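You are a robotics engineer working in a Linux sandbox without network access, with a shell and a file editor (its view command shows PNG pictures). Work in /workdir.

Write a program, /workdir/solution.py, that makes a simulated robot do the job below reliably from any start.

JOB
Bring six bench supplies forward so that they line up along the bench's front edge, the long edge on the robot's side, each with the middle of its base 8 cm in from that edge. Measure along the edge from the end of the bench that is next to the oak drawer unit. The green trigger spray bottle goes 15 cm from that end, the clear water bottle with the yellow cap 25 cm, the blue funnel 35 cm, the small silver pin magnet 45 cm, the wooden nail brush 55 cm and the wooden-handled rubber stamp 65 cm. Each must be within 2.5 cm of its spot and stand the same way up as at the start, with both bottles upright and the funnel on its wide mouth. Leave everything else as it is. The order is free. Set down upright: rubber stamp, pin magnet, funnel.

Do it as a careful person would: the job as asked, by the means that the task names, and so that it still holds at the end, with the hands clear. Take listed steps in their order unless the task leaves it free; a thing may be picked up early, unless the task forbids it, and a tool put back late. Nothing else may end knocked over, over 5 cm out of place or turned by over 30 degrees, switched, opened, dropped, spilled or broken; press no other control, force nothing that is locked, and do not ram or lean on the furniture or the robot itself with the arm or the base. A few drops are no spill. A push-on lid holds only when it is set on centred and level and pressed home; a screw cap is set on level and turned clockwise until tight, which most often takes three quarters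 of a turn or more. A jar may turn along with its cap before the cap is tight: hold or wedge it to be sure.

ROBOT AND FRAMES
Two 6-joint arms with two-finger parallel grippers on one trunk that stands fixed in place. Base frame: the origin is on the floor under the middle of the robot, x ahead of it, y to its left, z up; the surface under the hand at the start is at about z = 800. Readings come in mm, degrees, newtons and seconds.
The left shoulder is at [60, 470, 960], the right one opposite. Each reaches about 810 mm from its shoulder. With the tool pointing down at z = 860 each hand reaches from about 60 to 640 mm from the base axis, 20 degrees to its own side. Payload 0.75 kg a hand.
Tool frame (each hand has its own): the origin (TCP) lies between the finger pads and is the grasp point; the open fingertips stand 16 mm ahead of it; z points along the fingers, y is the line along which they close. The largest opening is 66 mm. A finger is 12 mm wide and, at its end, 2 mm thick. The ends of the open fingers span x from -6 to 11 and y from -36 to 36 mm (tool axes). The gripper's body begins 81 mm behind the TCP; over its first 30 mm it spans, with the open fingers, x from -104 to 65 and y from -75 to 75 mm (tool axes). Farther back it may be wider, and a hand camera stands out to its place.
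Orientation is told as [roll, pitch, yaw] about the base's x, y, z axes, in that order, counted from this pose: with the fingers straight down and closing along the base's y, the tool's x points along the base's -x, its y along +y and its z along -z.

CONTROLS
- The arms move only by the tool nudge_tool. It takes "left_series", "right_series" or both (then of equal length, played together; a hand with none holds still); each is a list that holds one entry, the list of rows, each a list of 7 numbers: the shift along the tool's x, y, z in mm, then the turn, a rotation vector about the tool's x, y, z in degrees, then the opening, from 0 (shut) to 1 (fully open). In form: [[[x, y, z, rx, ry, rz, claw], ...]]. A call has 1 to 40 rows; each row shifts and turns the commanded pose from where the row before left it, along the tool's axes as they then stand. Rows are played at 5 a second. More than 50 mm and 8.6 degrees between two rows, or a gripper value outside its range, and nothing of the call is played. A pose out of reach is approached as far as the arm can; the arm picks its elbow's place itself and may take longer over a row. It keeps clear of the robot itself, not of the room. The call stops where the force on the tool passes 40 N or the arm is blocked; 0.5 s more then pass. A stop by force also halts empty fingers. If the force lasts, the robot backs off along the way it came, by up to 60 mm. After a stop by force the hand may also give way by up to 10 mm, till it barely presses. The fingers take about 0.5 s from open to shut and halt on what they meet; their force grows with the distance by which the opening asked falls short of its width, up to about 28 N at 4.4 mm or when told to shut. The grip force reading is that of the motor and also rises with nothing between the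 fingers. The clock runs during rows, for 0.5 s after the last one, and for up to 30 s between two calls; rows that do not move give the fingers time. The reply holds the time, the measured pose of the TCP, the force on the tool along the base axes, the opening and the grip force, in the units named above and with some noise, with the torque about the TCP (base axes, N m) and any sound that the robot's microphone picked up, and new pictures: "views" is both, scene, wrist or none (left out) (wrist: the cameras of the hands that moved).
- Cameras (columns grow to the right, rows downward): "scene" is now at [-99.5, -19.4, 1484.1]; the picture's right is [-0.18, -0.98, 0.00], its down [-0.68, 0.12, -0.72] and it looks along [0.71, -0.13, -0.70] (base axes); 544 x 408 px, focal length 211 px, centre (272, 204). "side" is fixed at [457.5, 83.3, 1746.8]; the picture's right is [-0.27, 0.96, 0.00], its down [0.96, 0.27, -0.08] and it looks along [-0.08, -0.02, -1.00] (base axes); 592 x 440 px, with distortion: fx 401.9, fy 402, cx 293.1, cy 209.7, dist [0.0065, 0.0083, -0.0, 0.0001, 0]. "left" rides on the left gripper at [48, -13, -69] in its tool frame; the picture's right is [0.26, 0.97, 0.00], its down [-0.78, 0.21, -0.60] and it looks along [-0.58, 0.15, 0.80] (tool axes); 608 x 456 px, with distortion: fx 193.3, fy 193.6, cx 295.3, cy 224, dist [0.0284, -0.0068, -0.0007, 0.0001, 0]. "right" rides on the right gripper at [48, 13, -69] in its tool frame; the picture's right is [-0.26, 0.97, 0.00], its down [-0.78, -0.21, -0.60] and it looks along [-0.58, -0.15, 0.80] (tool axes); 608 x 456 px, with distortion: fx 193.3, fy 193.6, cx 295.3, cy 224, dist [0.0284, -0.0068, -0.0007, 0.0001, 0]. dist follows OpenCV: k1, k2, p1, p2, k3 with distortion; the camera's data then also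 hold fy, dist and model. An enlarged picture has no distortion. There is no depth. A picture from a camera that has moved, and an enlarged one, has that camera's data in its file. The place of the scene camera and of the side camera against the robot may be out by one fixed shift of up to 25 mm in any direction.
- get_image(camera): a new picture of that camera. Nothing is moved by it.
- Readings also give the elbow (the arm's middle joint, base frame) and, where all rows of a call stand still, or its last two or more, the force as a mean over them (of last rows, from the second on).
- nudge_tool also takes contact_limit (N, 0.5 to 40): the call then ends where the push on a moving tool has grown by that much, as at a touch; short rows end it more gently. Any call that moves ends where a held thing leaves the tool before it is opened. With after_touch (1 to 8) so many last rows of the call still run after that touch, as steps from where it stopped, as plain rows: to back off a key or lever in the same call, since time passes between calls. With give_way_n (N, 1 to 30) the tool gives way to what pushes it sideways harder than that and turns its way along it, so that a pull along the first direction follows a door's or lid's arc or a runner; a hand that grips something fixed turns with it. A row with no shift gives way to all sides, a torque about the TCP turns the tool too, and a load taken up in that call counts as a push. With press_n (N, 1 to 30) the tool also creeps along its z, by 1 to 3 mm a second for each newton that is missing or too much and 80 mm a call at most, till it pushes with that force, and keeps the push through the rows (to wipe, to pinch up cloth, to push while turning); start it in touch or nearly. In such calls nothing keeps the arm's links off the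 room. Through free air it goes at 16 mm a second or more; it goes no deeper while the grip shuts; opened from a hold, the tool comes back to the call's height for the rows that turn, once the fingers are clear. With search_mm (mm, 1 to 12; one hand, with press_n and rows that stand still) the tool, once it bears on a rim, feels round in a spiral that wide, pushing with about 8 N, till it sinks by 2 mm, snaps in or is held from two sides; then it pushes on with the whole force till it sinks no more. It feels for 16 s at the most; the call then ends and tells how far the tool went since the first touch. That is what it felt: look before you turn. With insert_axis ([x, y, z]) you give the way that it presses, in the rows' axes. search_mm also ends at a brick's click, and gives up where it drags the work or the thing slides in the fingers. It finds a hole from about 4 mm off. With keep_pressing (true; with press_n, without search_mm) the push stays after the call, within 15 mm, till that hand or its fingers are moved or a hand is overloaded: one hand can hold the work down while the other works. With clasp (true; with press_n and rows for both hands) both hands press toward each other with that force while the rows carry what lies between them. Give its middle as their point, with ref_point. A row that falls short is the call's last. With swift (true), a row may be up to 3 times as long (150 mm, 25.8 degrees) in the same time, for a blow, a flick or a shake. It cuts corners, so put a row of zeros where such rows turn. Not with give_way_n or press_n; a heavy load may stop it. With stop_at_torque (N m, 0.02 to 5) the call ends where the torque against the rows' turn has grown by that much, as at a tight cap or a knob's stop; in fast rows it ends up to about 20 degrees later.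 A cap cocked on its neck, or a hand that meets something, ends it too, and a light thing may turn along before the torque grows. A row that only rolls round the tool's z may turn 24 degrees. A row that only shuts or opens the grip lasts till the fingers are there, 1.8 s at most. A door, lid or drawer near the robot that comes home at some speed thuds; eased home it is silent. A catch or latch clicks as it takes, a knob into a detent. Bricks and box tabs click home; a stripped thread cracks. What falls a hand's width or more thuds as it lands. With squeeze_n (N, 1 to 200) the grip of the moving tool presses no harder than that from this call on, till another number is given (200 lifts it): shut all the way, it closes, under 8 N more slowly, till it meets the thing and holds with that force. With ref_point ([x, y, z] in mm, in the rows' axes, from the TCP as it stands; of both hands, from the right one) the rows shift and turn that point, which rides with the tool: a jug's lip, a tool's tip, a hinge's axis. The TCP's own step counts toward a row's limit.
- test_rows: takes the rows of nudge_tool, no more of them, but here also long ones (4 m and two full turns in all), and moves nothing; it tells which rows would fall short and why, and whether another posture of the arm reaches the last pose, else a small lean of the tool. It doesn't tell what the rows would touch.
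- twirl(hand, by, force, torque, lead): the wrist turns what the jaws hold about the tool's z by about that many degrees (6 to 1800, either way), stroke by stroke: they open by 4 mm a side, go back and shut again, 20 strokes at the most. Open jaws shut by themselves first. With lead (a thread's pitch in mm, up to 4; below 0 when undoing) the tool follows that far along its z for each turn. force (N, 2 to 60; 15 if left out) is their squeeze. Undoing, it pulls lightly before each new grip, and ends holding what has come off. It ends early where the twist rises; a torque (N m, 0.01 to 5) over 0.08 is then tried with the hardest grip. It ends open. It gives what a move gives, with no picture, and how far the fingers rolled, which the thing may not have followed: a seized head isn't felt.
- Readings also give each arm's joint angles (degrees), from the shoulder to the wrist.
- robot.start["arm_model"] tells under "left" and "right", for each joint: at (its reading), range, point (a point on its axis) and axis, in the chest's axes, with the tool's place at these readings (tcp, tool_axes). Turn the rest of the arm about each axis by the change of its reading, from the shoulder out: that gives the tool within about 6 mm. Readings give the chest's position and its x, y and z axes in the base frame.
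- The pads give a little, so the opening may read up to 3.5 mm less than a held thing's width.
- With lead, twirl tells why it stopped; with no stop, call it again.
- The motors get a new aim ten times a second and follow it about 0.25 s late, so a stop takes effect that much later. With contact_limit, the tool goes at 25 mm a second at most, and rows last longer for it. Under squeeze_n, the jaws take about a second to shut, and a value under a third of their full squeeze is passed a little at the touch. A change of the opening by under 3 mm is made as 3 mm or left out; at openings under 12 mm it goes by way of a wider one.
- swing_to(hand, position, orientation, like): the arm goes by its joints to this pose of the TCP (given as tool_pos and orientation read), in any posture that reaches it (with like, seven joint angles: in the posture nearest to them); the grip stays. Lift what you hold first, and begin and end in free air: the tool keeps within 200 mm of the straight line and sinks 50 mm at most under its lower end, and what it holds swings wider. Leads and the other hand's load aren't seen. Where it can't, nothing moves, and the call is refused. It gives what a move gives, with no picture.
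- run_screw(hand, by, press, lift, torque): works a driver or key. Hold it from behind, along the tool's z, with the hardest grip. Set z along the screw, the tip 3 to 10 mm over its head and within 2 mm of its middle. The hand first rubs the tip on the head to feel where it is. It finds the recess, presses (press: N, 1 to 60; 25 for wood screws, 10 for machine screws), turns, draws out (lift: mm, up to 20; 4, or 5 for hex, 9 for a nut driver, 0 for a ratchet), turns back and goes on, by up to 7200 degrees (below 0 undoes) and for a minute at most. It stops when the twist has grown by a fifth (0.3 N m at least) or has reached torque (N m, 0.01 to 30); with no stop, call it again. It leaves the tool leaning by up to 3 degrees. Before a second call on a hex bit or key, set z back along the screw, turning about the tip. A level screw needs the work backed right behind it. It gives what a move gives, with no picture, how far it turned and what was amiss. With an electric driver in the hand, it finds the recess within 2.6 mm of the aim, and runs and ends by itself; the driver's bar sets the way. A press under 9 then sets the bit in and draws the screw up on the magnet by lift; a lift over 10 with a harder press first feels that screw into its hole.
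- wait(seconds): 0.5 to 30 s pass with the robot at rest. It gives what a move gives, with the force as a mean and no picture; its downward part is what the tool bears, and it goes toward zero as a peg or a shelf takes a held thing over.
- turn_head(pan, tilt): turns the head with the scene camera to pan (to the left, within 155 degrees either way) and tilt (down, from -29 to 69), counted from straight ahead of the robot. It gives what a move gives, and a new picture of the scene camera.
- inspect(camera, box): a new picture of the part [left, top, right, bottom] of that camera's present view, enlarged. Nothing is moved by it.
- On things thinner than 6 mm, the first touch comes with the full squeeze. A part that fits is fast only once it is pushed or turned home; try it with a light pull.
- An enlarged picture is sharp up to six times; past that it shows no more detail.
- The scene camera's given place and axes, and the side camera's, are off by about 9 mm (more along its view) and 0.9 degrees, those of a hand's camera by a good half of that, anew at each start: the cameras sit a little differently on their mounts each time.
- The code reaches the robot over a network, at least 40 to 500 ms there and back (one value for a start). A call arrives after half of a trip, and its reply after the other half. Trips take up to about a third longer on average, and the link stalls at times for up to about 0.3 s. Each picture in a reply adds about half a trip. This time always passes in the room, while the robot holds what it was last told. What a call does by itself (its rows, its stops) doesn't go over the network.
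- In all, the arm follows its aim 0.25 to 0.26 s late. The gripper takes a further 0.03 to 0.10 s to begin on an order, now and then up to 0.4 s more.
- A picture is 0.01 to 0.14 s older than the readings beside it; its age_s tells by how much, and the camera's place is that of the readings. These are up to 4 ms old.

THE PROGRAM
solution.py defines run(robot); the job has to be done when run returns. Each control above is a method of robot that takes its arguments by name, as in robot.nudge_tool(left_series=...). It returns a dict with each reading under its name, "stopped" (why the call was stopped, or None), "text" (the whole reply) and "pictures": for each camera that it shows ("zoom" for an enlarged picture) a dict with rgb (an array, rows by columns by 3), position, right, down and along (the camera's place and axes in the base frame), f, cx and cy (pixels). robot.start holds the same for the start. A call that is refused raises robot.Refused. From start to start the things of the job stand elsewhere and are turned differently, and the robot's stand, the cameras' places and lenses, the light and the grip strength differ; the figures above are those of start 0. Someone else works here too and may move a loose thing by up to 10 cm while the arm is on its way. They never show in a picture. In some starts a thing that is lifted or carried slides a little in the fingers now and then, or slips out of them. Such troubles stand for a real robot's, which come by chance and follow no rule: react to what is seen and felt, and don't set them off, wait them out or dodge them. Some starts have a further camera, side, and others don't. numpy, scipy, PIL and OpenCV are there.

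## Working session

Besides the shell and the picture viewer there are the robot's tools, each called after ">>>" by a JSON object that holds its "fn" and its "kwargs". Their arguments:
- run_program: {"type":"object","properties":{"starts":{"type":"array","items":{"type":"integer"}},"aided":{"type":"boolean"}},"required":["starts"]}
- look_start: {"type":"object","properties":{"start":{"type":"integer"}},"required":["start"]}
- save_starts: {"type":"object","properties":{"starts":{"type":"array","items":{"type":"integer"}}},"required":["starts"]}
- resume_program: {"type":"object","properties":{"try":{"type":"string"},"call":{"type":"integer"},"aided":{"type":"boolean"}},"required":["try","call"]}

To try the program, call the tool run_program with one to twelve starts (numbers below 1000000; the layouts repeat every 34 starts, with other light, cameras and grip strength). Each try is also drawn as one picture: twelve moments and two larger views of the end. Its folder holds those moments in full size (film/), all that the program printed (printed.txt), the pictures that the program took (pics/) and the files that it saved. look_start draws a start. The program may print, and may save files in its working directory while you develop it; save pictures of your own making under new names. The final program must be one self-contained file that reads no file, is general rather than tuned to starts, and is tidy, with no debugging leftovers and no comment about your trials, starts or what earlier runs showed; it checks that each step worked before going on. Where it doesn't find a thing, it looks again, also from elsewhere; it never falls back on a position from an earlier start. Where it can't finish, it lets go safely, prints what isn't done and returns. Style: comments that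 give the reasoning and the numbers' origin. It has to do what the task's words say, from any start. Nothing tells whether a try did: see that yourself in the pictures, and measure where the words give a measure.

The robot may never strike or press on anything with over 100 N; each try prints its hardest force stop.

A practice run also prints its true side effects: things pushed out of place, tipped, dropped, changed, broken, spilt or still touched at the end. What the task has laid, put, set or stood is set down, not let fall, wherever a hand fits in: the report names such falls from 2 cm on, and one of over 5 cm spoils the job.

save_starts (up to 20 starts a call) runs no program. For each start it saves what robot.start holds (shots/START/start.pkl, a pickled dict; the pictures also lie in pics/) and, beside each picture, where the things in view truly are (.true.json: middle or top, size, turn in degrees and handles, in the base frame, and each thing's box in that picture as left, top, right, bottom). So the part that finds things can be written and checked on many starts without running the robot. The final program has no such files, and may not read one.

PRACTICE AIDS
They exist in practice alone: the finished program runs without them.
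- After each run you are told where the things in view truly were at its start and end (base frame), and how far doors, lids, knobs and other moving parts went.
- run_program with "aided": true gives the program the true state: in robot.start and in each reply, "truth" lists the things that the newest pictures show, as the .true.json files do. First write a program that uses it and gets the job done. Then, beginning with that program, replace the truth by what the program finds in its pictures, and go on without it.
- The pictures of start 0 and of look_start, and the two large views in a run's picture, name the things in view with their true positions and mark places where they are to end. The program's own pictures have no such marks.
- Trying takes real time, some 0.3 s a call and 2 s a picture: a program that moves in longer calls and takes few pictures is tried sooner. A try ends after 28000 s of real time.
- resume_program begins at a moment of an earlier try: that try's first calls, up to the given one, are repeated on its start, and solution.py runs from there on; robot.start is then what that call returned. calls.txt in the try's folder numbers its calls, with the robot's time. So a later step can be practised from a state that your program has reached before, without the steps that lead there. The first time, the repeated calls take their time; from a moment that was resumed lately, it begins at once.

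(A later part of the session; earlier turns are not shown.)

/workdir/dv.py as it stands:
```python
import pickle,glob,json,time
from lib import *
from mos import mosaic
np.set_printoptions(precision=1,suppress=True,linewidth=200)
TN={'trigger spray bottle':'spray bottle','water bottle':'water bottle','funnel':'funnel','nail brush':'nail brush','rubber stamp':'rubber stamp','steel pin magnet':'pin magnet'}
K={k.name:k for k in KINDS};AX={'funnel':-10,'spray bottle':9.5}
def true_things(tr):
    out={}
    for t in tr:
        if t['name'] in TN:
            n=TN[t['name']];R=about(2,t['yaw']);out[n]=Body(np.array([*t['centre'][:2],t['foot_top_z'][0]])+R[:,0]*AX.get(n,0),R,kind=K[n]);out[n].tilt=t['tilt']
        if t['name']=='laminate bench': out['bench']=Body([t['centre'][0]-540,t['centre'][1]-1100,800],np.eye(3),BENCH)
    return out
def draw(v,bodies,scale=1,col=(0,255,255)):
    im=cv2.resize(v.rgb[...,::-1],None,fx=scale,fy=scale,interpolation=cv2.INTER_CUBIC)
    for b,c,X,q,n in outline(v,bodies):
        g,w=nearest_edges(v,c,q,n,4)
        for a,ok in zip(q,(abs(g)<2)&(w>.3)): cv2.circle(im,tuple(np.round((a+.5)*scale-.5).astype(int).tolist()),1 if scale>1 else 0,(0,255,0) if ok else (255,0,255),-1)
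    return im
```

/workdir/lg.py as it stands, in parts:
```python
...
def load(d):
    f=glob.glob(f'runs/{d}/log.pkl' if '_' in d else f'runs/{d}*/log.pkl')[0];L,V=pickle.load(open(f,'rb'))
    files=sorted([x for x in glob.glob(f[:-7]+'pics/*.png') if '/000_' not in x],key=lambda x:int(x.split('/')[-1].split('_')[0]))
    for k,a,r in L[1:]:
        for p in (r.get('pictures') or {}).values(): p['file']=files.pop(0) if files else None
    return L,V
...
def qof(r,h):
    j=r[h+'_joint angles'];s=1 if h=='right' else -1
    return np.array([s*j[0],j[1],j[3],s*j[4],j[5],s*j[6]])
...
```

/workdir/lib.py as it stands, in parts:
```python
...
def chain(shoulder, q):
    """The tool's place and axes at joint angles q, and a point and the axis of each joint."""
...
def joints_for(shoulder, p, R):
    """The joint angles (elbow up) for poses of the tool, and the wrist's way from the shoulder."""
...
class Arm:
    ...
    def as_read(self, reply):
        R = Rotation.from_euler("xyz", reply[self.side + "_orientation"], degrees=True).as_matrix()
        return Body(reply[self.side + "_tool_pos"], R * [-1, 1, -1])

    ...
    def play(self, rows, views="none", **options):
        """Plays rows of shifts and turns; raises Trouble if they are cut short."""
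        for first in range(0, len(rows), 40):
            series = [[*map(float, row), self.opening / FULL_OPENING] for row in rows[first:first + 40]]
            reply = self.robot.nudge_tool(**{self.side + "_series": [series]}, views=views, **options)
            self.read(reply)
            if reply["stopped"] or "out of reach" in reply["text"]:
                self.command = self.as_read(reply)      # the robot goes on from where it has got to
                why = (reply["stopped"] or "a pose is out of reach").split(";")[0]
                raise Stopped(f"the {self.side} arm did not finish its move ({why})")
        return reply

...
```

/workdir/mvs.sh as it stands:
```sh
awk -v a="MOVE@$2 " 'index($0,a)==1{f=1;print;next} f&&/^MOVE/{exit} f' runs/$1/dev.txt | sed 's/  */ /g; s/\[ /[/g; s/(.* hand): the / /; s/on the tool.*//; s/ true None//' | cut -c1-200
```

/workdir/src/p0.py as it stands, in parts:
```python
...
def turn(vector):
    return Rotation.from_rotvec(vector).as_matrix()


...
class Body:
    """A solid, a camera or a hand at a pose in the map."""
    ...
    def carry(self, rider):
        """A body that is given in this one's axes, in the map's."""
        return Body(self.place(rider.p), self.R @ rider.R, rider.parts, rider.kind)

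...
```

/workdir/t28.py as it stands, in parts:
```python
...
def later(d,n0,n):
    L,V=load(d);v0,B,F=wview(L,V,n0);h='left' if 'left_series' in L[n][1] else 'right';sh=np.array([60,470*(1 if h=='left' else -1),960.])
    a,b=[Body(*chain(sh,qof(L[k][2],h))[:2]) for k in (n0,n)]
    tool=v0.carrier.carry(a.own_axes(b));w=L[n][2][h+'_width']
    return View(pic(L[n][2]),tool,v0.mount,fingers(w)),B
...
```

```bash
cd /workdir && for d in 008_start3 009_start0; do echo == $d; cat runs/$d/printed.txt | tail -5 | cut -c1-200; grep -B8 -m1 -E 'left the tool|slid in' runs/$d/dev.txt | cut -c1-200; done; bash mvs.sh 019_start2045 173; bash mvs.sh 012_start821 146; sed -n 1,60p lg.py; ls runs/019_start2053/pics | tail -30 | tr '\n' ' '
```

```text
== 008_start3
Looking again: the left arm stopped: stopped in row 4 (left hand): the force on the tool passed its limit at 40 N (the readings are from after the stop); the commanded pose is now the measured one.
Looking again: the left arm stopped: stopped in row 17 (left hand): the held thing left the tool; the commanded pose is now the measured one.
Looking again: the left arm stopped: stopped in row 4 (left hand): the force on the tool passed its limit at 40 N (the readings are from after the stop); the commanded pose is now the measured one.
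Looking again: the left arm stopped: stopped in row 2 (left hand): the force on the tool passed its limit at 40 N (the readings are from after the stop); the commanded pose is now the measured one.
MOVE@141 t222 pin magnet left [512.5 261.8 823.  -80.    0. ] -> [356.6  90.  853.  -90.    0. ] cost 1.4
     settle 5.0: 3.8 -> 1.8 in 1
  look@149 l d [-0.4  0.2 -0.9] [-0.  -0.1 -0.1] agree - 0.8 0.9 0.9 0.0 0.2 0.4 target d[-0.   0.2] cr0.92 
  look@151 l d [-0.  -0.   0.5] [ 0.1 -0.1  0.1] agree - 0.6 0.5 0.9 0.0 0.0 0.4 target d[ 0.4 -0.3] cr0.92 
  look@153 l d [-0.9 -0.3  1.2] [ 0.2 -0.1 -0.1] agree - 0.3 - 0.9 0.0 - 0.3 target d[ 0.2 -1.2] cr0.86 
  gripped w 21.0 miss [-1.3  1.3 -1. ]
     settle 4.0: 10.0 -> 3.5 in 1
  look@157 l d [ 0.2  0.1 -0.3] [0.1 0.  0.1] agree - 0.2 0.4 0.0 0.1 0.4  held d[-1.   0.2  0.9] lean1.7 z28.1 w21.0 true e[ 0.7 -0.3] z30.0 lean1
!! call 160 stopped in row 17 (left hand): the held thing left the tool; the commanded pose is now the measured one []
== 009_start0
Looking again: the left arm stopped: stopped in row 13 (left hand): the held thing left the tool; the commande
  look@238 l d [-0.7 -0.9 -1.1] [-0.2  0.  -0.2] agree - 1.0 - 0.3 - - 0.8 target d[0.4 0.5] cr0.98 
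     settle 3.0: 5.8 -> 1.8 in 1
  look@241 l d [1.4 0.4 0.4] [-0.4 -0.  -0.2] agree - 1.0 - 0.3 - - 0.4 target d[ 0.8 -0.3] cr0.96 
     settle 1.5: 2.5 -> 1.5 in 1
  look@244 l d [ 1.2 -0.1 -0.1] [-0.  -0.2 -0.1] agree - 0.9 - 0.2 - - 0.3 target d[ 0.6 -0.1] cr0.88 
  gripped w 35.3 miss [ 0.2  0.6 -2.1]
     settle 4.0: 13.0 -> 1.0 in 1
  look@248 l d [ 0.2 -0.2  0.5] [-0.2 -0.  -0. ] agree - - 0.5 - - -  held d[ 0.7 -0.3 -0.4] lean0.7 z32.6 w35.3 true e[3. 2.] z32.0 lean1
!! call 251 stopped in row 13 (left hand): the held thing left the tool; the commanded pose is now the measured one []
MOVE@173 t318 funnel left [670.8 122.5 900. -40. 40. ] -> [369.8 -3.2 930. -90. 40. ] cost 3.3
 look@180 l d [0.9 -0.6 -1.7] [-0.5 -0.1 -0.1] agree 0.5 0.7 0.8 - - - - target d[-0.6 0. ] cr0.83 
 look@182 l d [0.4 -0.4 0.3] [-0. 0. -0.] agree 0.5 0.3 0.8 - - - - target d[-0.3 0.2] cr0.83 
 settle 1.5: 1.8 -> 0.8 in 1
 look@185 l d [0.1 -0.2 0.2] [-0. 0.1 -0.1] agree 0.7 0.3 0.7 - - - - target d[0.3 0.1] cr0.73 
 gripped w 16.1 miss [0.4 -1. 0.2]
 settle 4.0: 5.7 -> 0.7 in 2
 look@190 l d [0. 0.1 -0.1] [-0. -0.1 -0. ] agree 0.6 0.7 - - - - held d[18.2 -2. 24.2] lean1.8 z-1.0 w13.9
 down@194 z -5.9 calls 4
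survey@203 spray [355 182] water [82 245] funne [380 482] rubbe [83 647] nail [83 549] pin m [79 452] clutter 259
MOVE@146 t266 spray bottle right [592. -202.9 1008. 60. 50. ] -> [335.3 -220.7 1038. 10. 50. ] cost 2.6
 look@154 r d [0.5 0.8 0.5] [-0.1 -0. 0. ] agree 0.3 0.8 0.9 0.9 - 0.8 0.7 target d[-0.5 -1.1] cr0.66 
 look@156 r d [-0.6 -0.6 -1.1] [0.1 0.1 -0.1] agree 0.1 0.9 0.9 0.7 - 0.7 0.6 target d[0.7 1.5] cr0.62 
 settle 3.0: 3.4 -> 2.8 in 1
 settle 1.5: 3.2 -> 9.1 in 5
 look@164 r d [-0. 0. 0.1] [0. -0. 0.] agree 0.2 0.9 0.9 0.7 - 0.6 0.6 target d[0. 0.1] cr0.58 
 look@166 r d [0. 0.1 0. ] [-0. -0. 0.] agree - 0.9 0.9 0.7 - 0.6 0.5 target d[-0.2 0. ] cr0.55 
 gripped w 23.8 miss [0.8 0.5 0.1]
 settle 4.0: 7.4 -> 3.0 in 1
 look@170 r d [0.3 0.1 0.6] [0.1 -0.1 -0. ] agree 0.2 0.9 0.9 0.8 - 0.7 held d[0.4 -0. -0.7] lean0.3 z30.0 w23.8 true e[-3.5 1.2] z30.0 lean0
!! call 173 stopped in row 25  held thing left the tool; the commanded pose is now the measured one []
 TROUBLE in drive the right arm stopped  held thing left the tool; the commanded pose is now the measured one)
survey@186 spray [326 170] e[-3 1] water [80 243] e[0 2] funne [376 479] e[-4 -1] rubbe [81 649] e[-1 0] nail [140 489] e[-1 1] pin m [205 470] e[-3 0] clutter 307
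import resource;resource.setrlimit(resource.RLIMIT_DATA,(1500<<20,)*2)
from dv import *
import sys
def load(d):
    f=glob.glob(f'runs/{d}/log.pkl' if '_' in d else f'runs/{d}*/log.pkl')[0];L,V=pickle.load(open(f,'rb'))
    files=sorted([x for x in glob.glob(f[:-7]+'pics/*.png') if '/000_' not in x],key=lambda x:int(x.split('/')[-1].split('_')[0]))
    for k,a,r in L[1:]:
        for p in (r.get('pictures') or {}).values(): p['file']=files.pop(0) if files else None
    return L,V
def pic(r,k=None):
    p=r['pictures'][k] if k else list(r['pictures'].values())[0]
    return dict(p,rgb=cv2.imread(p['file'])[...,::-1].copy())
def wview(L,V,n):
    _,p,R,mp,mR,w,bs,held,q=[v for v in V if v[0]==n][0]
    B=[Body(p_,R_,kind=K[k]) if k else Body(p_,R_,BENCH) for k,p_,R_ in bs];tool=Body(p,R)
    v=View(pic(L[n][2]),tool,Body(mp,mR));F=[tool.carry(f) for f in fingers(w)]
    if held: B.append(tool.carry(Body(held[1],held[2],kind=K[held[0]])))
    return v,B,F
def show(d,ns,cols=3,scale=1):
    L,V=load(d);ims=[]
    for n in ns:
        v,B,F=wview(L,V,n);ims.append(draw(v,B+F))
    mosaic(ims,cols,'v/a.png',scale,ns)
def qof(r,h):
    j=r[h+'_joint angles'];s=1 if h=='right' else -1
    return np.array([s*j[0],j[1],j[3],s*j[4],j[5],s*j[6]])
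if __name__=='__main__': show(sys.argv[1],list(map(int,sys.argv[2:])))
def fpic(f):
    j={k:np.array(v) if isinstance(v,list) else v for k,v in json.load(open(f[:-4]+'.json')).items()};j['rgb']=cv2.imread(f)[...,::-1].copy();return j
def files(d): return sorted([x for x in glob.glob(f'runs/{d}/pics/*.png') if '/000_' not in x],key=lambda x:int(x.split('/')[-1].split('_')[0]))
def surveys(d):
    """lists of tile files of each 4x survey of a run"""
    out=[];run=[];f0=json.load(open(f'runs/{d}/pics/000_scene.json'))['f'] if glob.glob(f'runs/{d}/pics/000_scene.json') else 211
    for f in files(d)+['']:
        if 'zoom' in f and 3.3<json.load(open(f[:-4]+'.json'))['f']/f0<4.7: run.append(f)
        elif run: out.append(run);run=[]
    return out
def stitched(fs): return stitch([fpic(f) for f in fs])
def truth0(d):
    import tbl;return true_things(tbl.truth(int(d.split('start')[1])%34).values())
284_zoom.json 284_zoom.png 285_zoom.json 285_zoom.png 289_right.json 289_right.png 294_right.json 294_right.png 300_right.json 300_right.png 308_right.json 308_right.png 309_zoom.json 309_zoom.png 310_zoom.json 310_zoom.png 314_right.json 314_right.png 323_zoom.json 323_zoom.png 324_zoom.json 324_zoom.png 325_zoom.json 325_zoom.png 326_zoom.json 326_zoom.png 327_zoom.json 327_zoom.png 328_zoom.json 328_zoom.png 
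```

```bash
cd /workdir && cat > t29.py <<'E'
from lg import *
# laden calls: start posture, shoulder's commanded change, outcome
out=[]
for f in sorted(glob.glob('runs/01[0-9]_*/log.pkl')):
    if int(f[5:8]) in (13,14,15,16,17): continue
    L,V=pickle.load(open(f,'rb'))
    for i in range(2,len(L)):
        n,k,r=L[i]
        if n!='nudge_tool': continue
        h='left' if 'left_series' in k else 'right';rows=np.array(k[h+'_series'][0]);p=L[i-1][2]
        if h+'_width' not in p or rows[0,6]>0 or len(rows)<12 or not(22<p[h+'_width']<30) or p[h+'_tool_pos'][2]<990: continue
        sh=np.array([60,470*(1 if h=='left' else -1),960.]);q=qof(p,h);P,R,pts,ax=chain(sh,q)
        w=pts[3]-sh;q1=qof(r,h)
        # commanded end
        B=Body(P,R)
        qs=[]
        for row in rows[:12]:
            B=B.carry(Body(row[:3],turn(np.radians(row[3:6]))));qs.append(joints_for(sh,B.p,B.R)[0])
        out.append((np.linalg.norm(w),np.linalg.norm(w[:2]),np.linalg.norm((P-sh)[:2]),f[5:-8].replace('start',''),i,h[0],'spr' if p[h+'_width']<26 else 'wat',q[1],qs[-1][1]-q[1],qs[-1][2]-q[2],(r['stopped'] or '')[11:17] if 'force' in (r['stopped'] or '') else ''))
for o in sorted(out)[::-1]:
    if o[0]>485: print('st%d re%d tcp%d %s %d %s %s q1 %.0f d1 %.0f d2 %.0f %s'%o)
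E
python3 t29.py
```

```text
st589 re556 tcp682 011_720 257 l wat q1 46 d1 -17 d2 24 row 3 
st589 re554 tcp707 011_720 205 l wat q1 46 d1 -16 d2 23 row 3 
st589 re556 tcp680 011_720 258 l wat q1 46 d1 -15 d2 20 row 3 
st587 re563 tcp731 018_1035 322 l wat q1 48 d1 -6 d2 3 row 6 
st587 re563 tcp728 018_1035 323 l wat q1 48 d1 -6 d2 4 row 6 
st587 re555 tcp706 011_720 206 l wat q1 46 d1 -15 d2 20 row 3 
st582 re541 tcp677 012_720 256 l wat q1 41 d1 -1 d2 2 row 15
st577 re540 tcp672 012_720 257 l wat q1 41 d1 -2 d2 3 
st573 re529 tcp685 012_720 255 l wat q1 38 d1 1 d2 -2 
st572 re534 tcp639 012_821 116 r spr q1 39 d1 3 d2 2 
st568 re534 tcp636 012_821 122 r spr q1 39 d1 -4 d2 2 row 11
st568 re534 tcp638 011_821 177 r spr q1 39 d1 -17 d2 23 row 3 
st568 re542 tcp704 012_15 165 r wat q1 41 d1 -1 d2 2 row 18
st567 re542 tcp705 012_15 164 r wat q1 41 d1 -1 d2 2 row 10
st567 re539 tcp705 012_15 205 r wat q1 40 d1 -0 d2 1 row 34
st566 re530 tcp635 012_821 129 r spr q1 38 d1 -1 d2 0 row 16
st566 re540 tcp698 012_15 200 r wat q1 41 d1 4 d2 1 row 4 
st566 re534 tcp636 012_821 123 r spr q1 39 d1 -4 d2 2 row 11
st566 re541 tcp699 012_15 167 r wat q1 41 d1 2 d2 1 
st566 re533 tcp637 011_821 178 r spr q1 39 d1 -15 d2 20 row 3 
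st565 re530 tcp635 012_821 130 r spr q1 38 d1 -0 d2 0 row 4 
st563 re518 tcp653 012_720 258 l wat q1 34 d1 -2 d2 3 
st562 re537 tcp706 012_15 206 r wat q1 40 d1 -0 d2 1 row 17
st561 re518 tcp656 012_16 152 r wat q1 34 d1 -1 d2 3 
st560 re527 tcp634 012_821 132 r spr q1 37 d1 -0 d2 1 row 17
st559 re530 tcp696 012_15 243 l wat q1 38 d1 -0 d2 0 
st559 re541 tcp707 012_720 212 l wat q1 42 d1 -1 d2 2 row 11
st559 re542 tcp709 012_618 216 l wat q1 42 d1 -1 d2 1 
st559 re541 tcp707 012_720 207 l wat q1 42 d1 5 d2 2 row 2 
st558 re542 tcp709 012_618 215 l wat q1 42 d1 4 d2 1 
st558 re540 tcp697 012_720 216 l wat q1 42 d1 -0 d2 1 
st558 re540 tcp698 012_720 215 l wat q1 42 d1 3 d2 1 
st557 re523 tcp630 012_821 133 r spr q1 36 d1 0 d2 -1 
st557 re540 tcp701 012_720 213 l wat q1 42 d1 -1 d2 3 row 12
st557 re541 tcp704 012_618 223 l wat q1 42 d1 -2 d2 3 row 6 
st555 re527 tcp683 012_720 248 l wat q1 37 d1 -0 d2 -6 
st555 re540 tcp702 012_618 224 l wat q1 42 d1 -2 d2 3 row 11
st554 re516 tcp655 019_2053 232 r spr q1 34 d1 -14 d2 17 row 4 
st554 re537 tcp698 012_618 228 l wat q1 41 d1 -1 d2 1 
st553 re536 tcp698 012_618 226 l wat q1 40 d1 -0 d2 1 
st553 re516 tcp654 019_2053 233 r spr q1 34 d1 -14 d2 16 row 5 
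st552 re537 tcp696 012_618 225 l wat q1 41 d1 -4 d2 -1 
st551 re533 tcp695 012_618 230 l wat q1 40 d1 0 d2 -0 
st549 re531 tcp693 012_618 227 l wat q1 39 d1 1 d2 -1 
st547 re506 tcp661 012_618 266 l wat q1 31 d1 -2 d2 3 
st544 re497 tcp636 012_720 259 l wat q1 29 d1 -2 d2 3 
st543 re531 tcp699 010_6 229 l wat q1 40 d1 -3 d2 -12 
st529 re481 tcp637 012_618 267 l wat q1 25 d1 -2 d2 3 
st526 re484 tcp631 012_618 271 l wat q1 26 d1 -1 d2 2 
st521 re472 tcp624 012_618 269 l wat q1 24 d1 1 d2 -2 
st517 re472 tcp620 012_720 260 l wat q1 24 d1 -6 d2 1 
st511 re448 tcp579 012_821 206 r spr q1 18 d1 -3 d2 4 
st502 re457 tcp611 012_618 268 l wat q1 21 d1 -4 d2 2 
st500 re453 tcp609 012_720 261 l wat q1 20 d1 0 d2 -1 
```

```bash
cd /workdir && sed -i "s/p=L\[i-1\]\[2\]/p=[x[2] for x in L[:i] if h+'_width' in x[2]][-1]/; s/in (13,14,15,16,17)/in (13,14,15,16,17)/; s/if o\[0\]>485:/if o[0]>470 and o[-3]<-4 and o[-2]>5 and o[1]<530:/" t29.py && python3 t29.py
```

```text
st562 re503 tcp601 019_2053 77 r wat q1 30 d1 -19 d2 30 
st556 re517 tcp671 010_11 132 r wat q1 34 d1 -13 d2 21 
st556 re515 tcp670 011_113 110 r wat q1 34 d1 -13 d2 23 
st556 re516 tcp656 019_2053 231 r spr q1 34 d1 -10 d2 19 row 3 
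st556 re518 tcp671 011_821 49 r wat q1 34 d1 -17 d2 29 
st554 re516 tcp655 019_2053 232 r spr q1 34 d1 -14 d2 17 row 4 
st553 re516 tcp654 019_2053 233 r spr q1 34 d1 -14 d2 16 row 5 
st552 re511 tcp634 011_821 209 r spr q1 32 d1 -13 d2 23 
st551 re491 tcp582 019_2045 313 r spr q1 28 d1 -19 d2 29 
st550 re509 tcp631 010_9 54 r spr q1 32 d1 -9 d2 15 
st549 re509 tcp631 011_315 103 r spr q1 32 d1 -8 d2 15 
st548 re497 tcp591 010_12 59 r spr q1 29 d1 -19 d2 29 
st543 re483 tcp526 018_1035 60 r spr q1 26 d1 -22 d2 29 
st542 re502 tcp638 018_1048 77 r wat q1 30 d1 -19 d2 30 
st542 re488 tcp613 011_416 144 l wat q1 27 d1 -7 d2 12 
st539 re487 tcp569 019_2046 50 r spr q1 27 d1 -18 d2 27 
st539 re486 tcp570 012_618 50 r spr q1 26 d1 -18 d2 28 
st538 re486 tcp570 018_1026 49 r spr q1 26 d1 -17 d2 28 
st538 re486 tcp571 011_618 47 r spr q1 26 d1 -17 d2 28 
st538 re496 tcp579 010_4 175 r spr q1 29 d1 -20 d2 30 
st537 re485 tcp570 011_720 55 r spr q1 26 d1 -18 d2 28 
st537 re495 tcp642 018_1033 301 r spr q1 29 d1 -9 d2 14 
st536 re485 tcp570 010_6 55 r spr q1 26 d1 -18 d2 28 
st536 re484 tcp568 012_720 59 r spr q1 26 d1 -18 d2 28 
st536 re494 tcp575 019_2068 268 r spr q1 28 d1 -13 d2 22 
st535 re493 tcp640 010_4 52 r wat q1 28 d1 -19 d2 30 
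st534 re491 tcp640 019_2068 114 r wat q1 28 d1 -14 d2 22 
st533 re479 tcp603 018_1033 83 r wat q1 25 d1 -18 d2 28 
st531 re488 tcp557 012_16 81 r spr q1 27 d1 -19 d2 30 
st530 re467 tcp525 019_2055 52 r spr q1 22 d1 -20 d2 29 
st528 re476 tcp603 012_13 79 r wat q1 24 d1 -20 d2 30 
st528 re475 tcp559 011_416 48 r spr q1 24 d1 -20 d2 30 
st527 re474 tcp599 010_7 57 r wat q1 24 d1 -21 d2 30 
st526 re471 tcp598 012_517 48 r wat q1 23 d1 -20 d2 30 
st525 re472 tcp598 011_517 46 r wat q1 23 d1 -20 d2 30 
st520 re507 tcp637 018_1025 263 r spr q1 35 d1 -13 d2 24 
st519 re465 tcp515 012_14 121 r spr q1 22 d1 -21 d2 30 
st515 re470 tcp570 010_11 89 r spr q1 23 d1 -21 d2 30 
st515 re450 tcp544 012_14 83 r wat q1 18 d1 -21 d2 29 
st515 re470 tcp570 011_113 79 r spr q1 23 d1 -11 d2 21 
st514 re459 tcp546 011_214 112 r spr q1 20 d1 -21 d2 30 
st513 re492 tcp660 018_1033 255 r spr q1 30 d1 -14 d2 18 row 4 
st510 re445 tcp512 019_2057 47 r spr q1 17 d1 -5 d2 8 
st510 re444 tcp512 018_1037 79 r spr q1 17 d1 -17 d2 23 
st508 re486 tcp656 019_2053 273 r spr q1 29 d1 -15 d2 25 
st507 re452 tcp526 012_15 91 r spr q1 19 d1 -18 d2 25 
st475 re442 tcp584 019_2071 297 r spr q1 19 d1 -23 d2 31 
```

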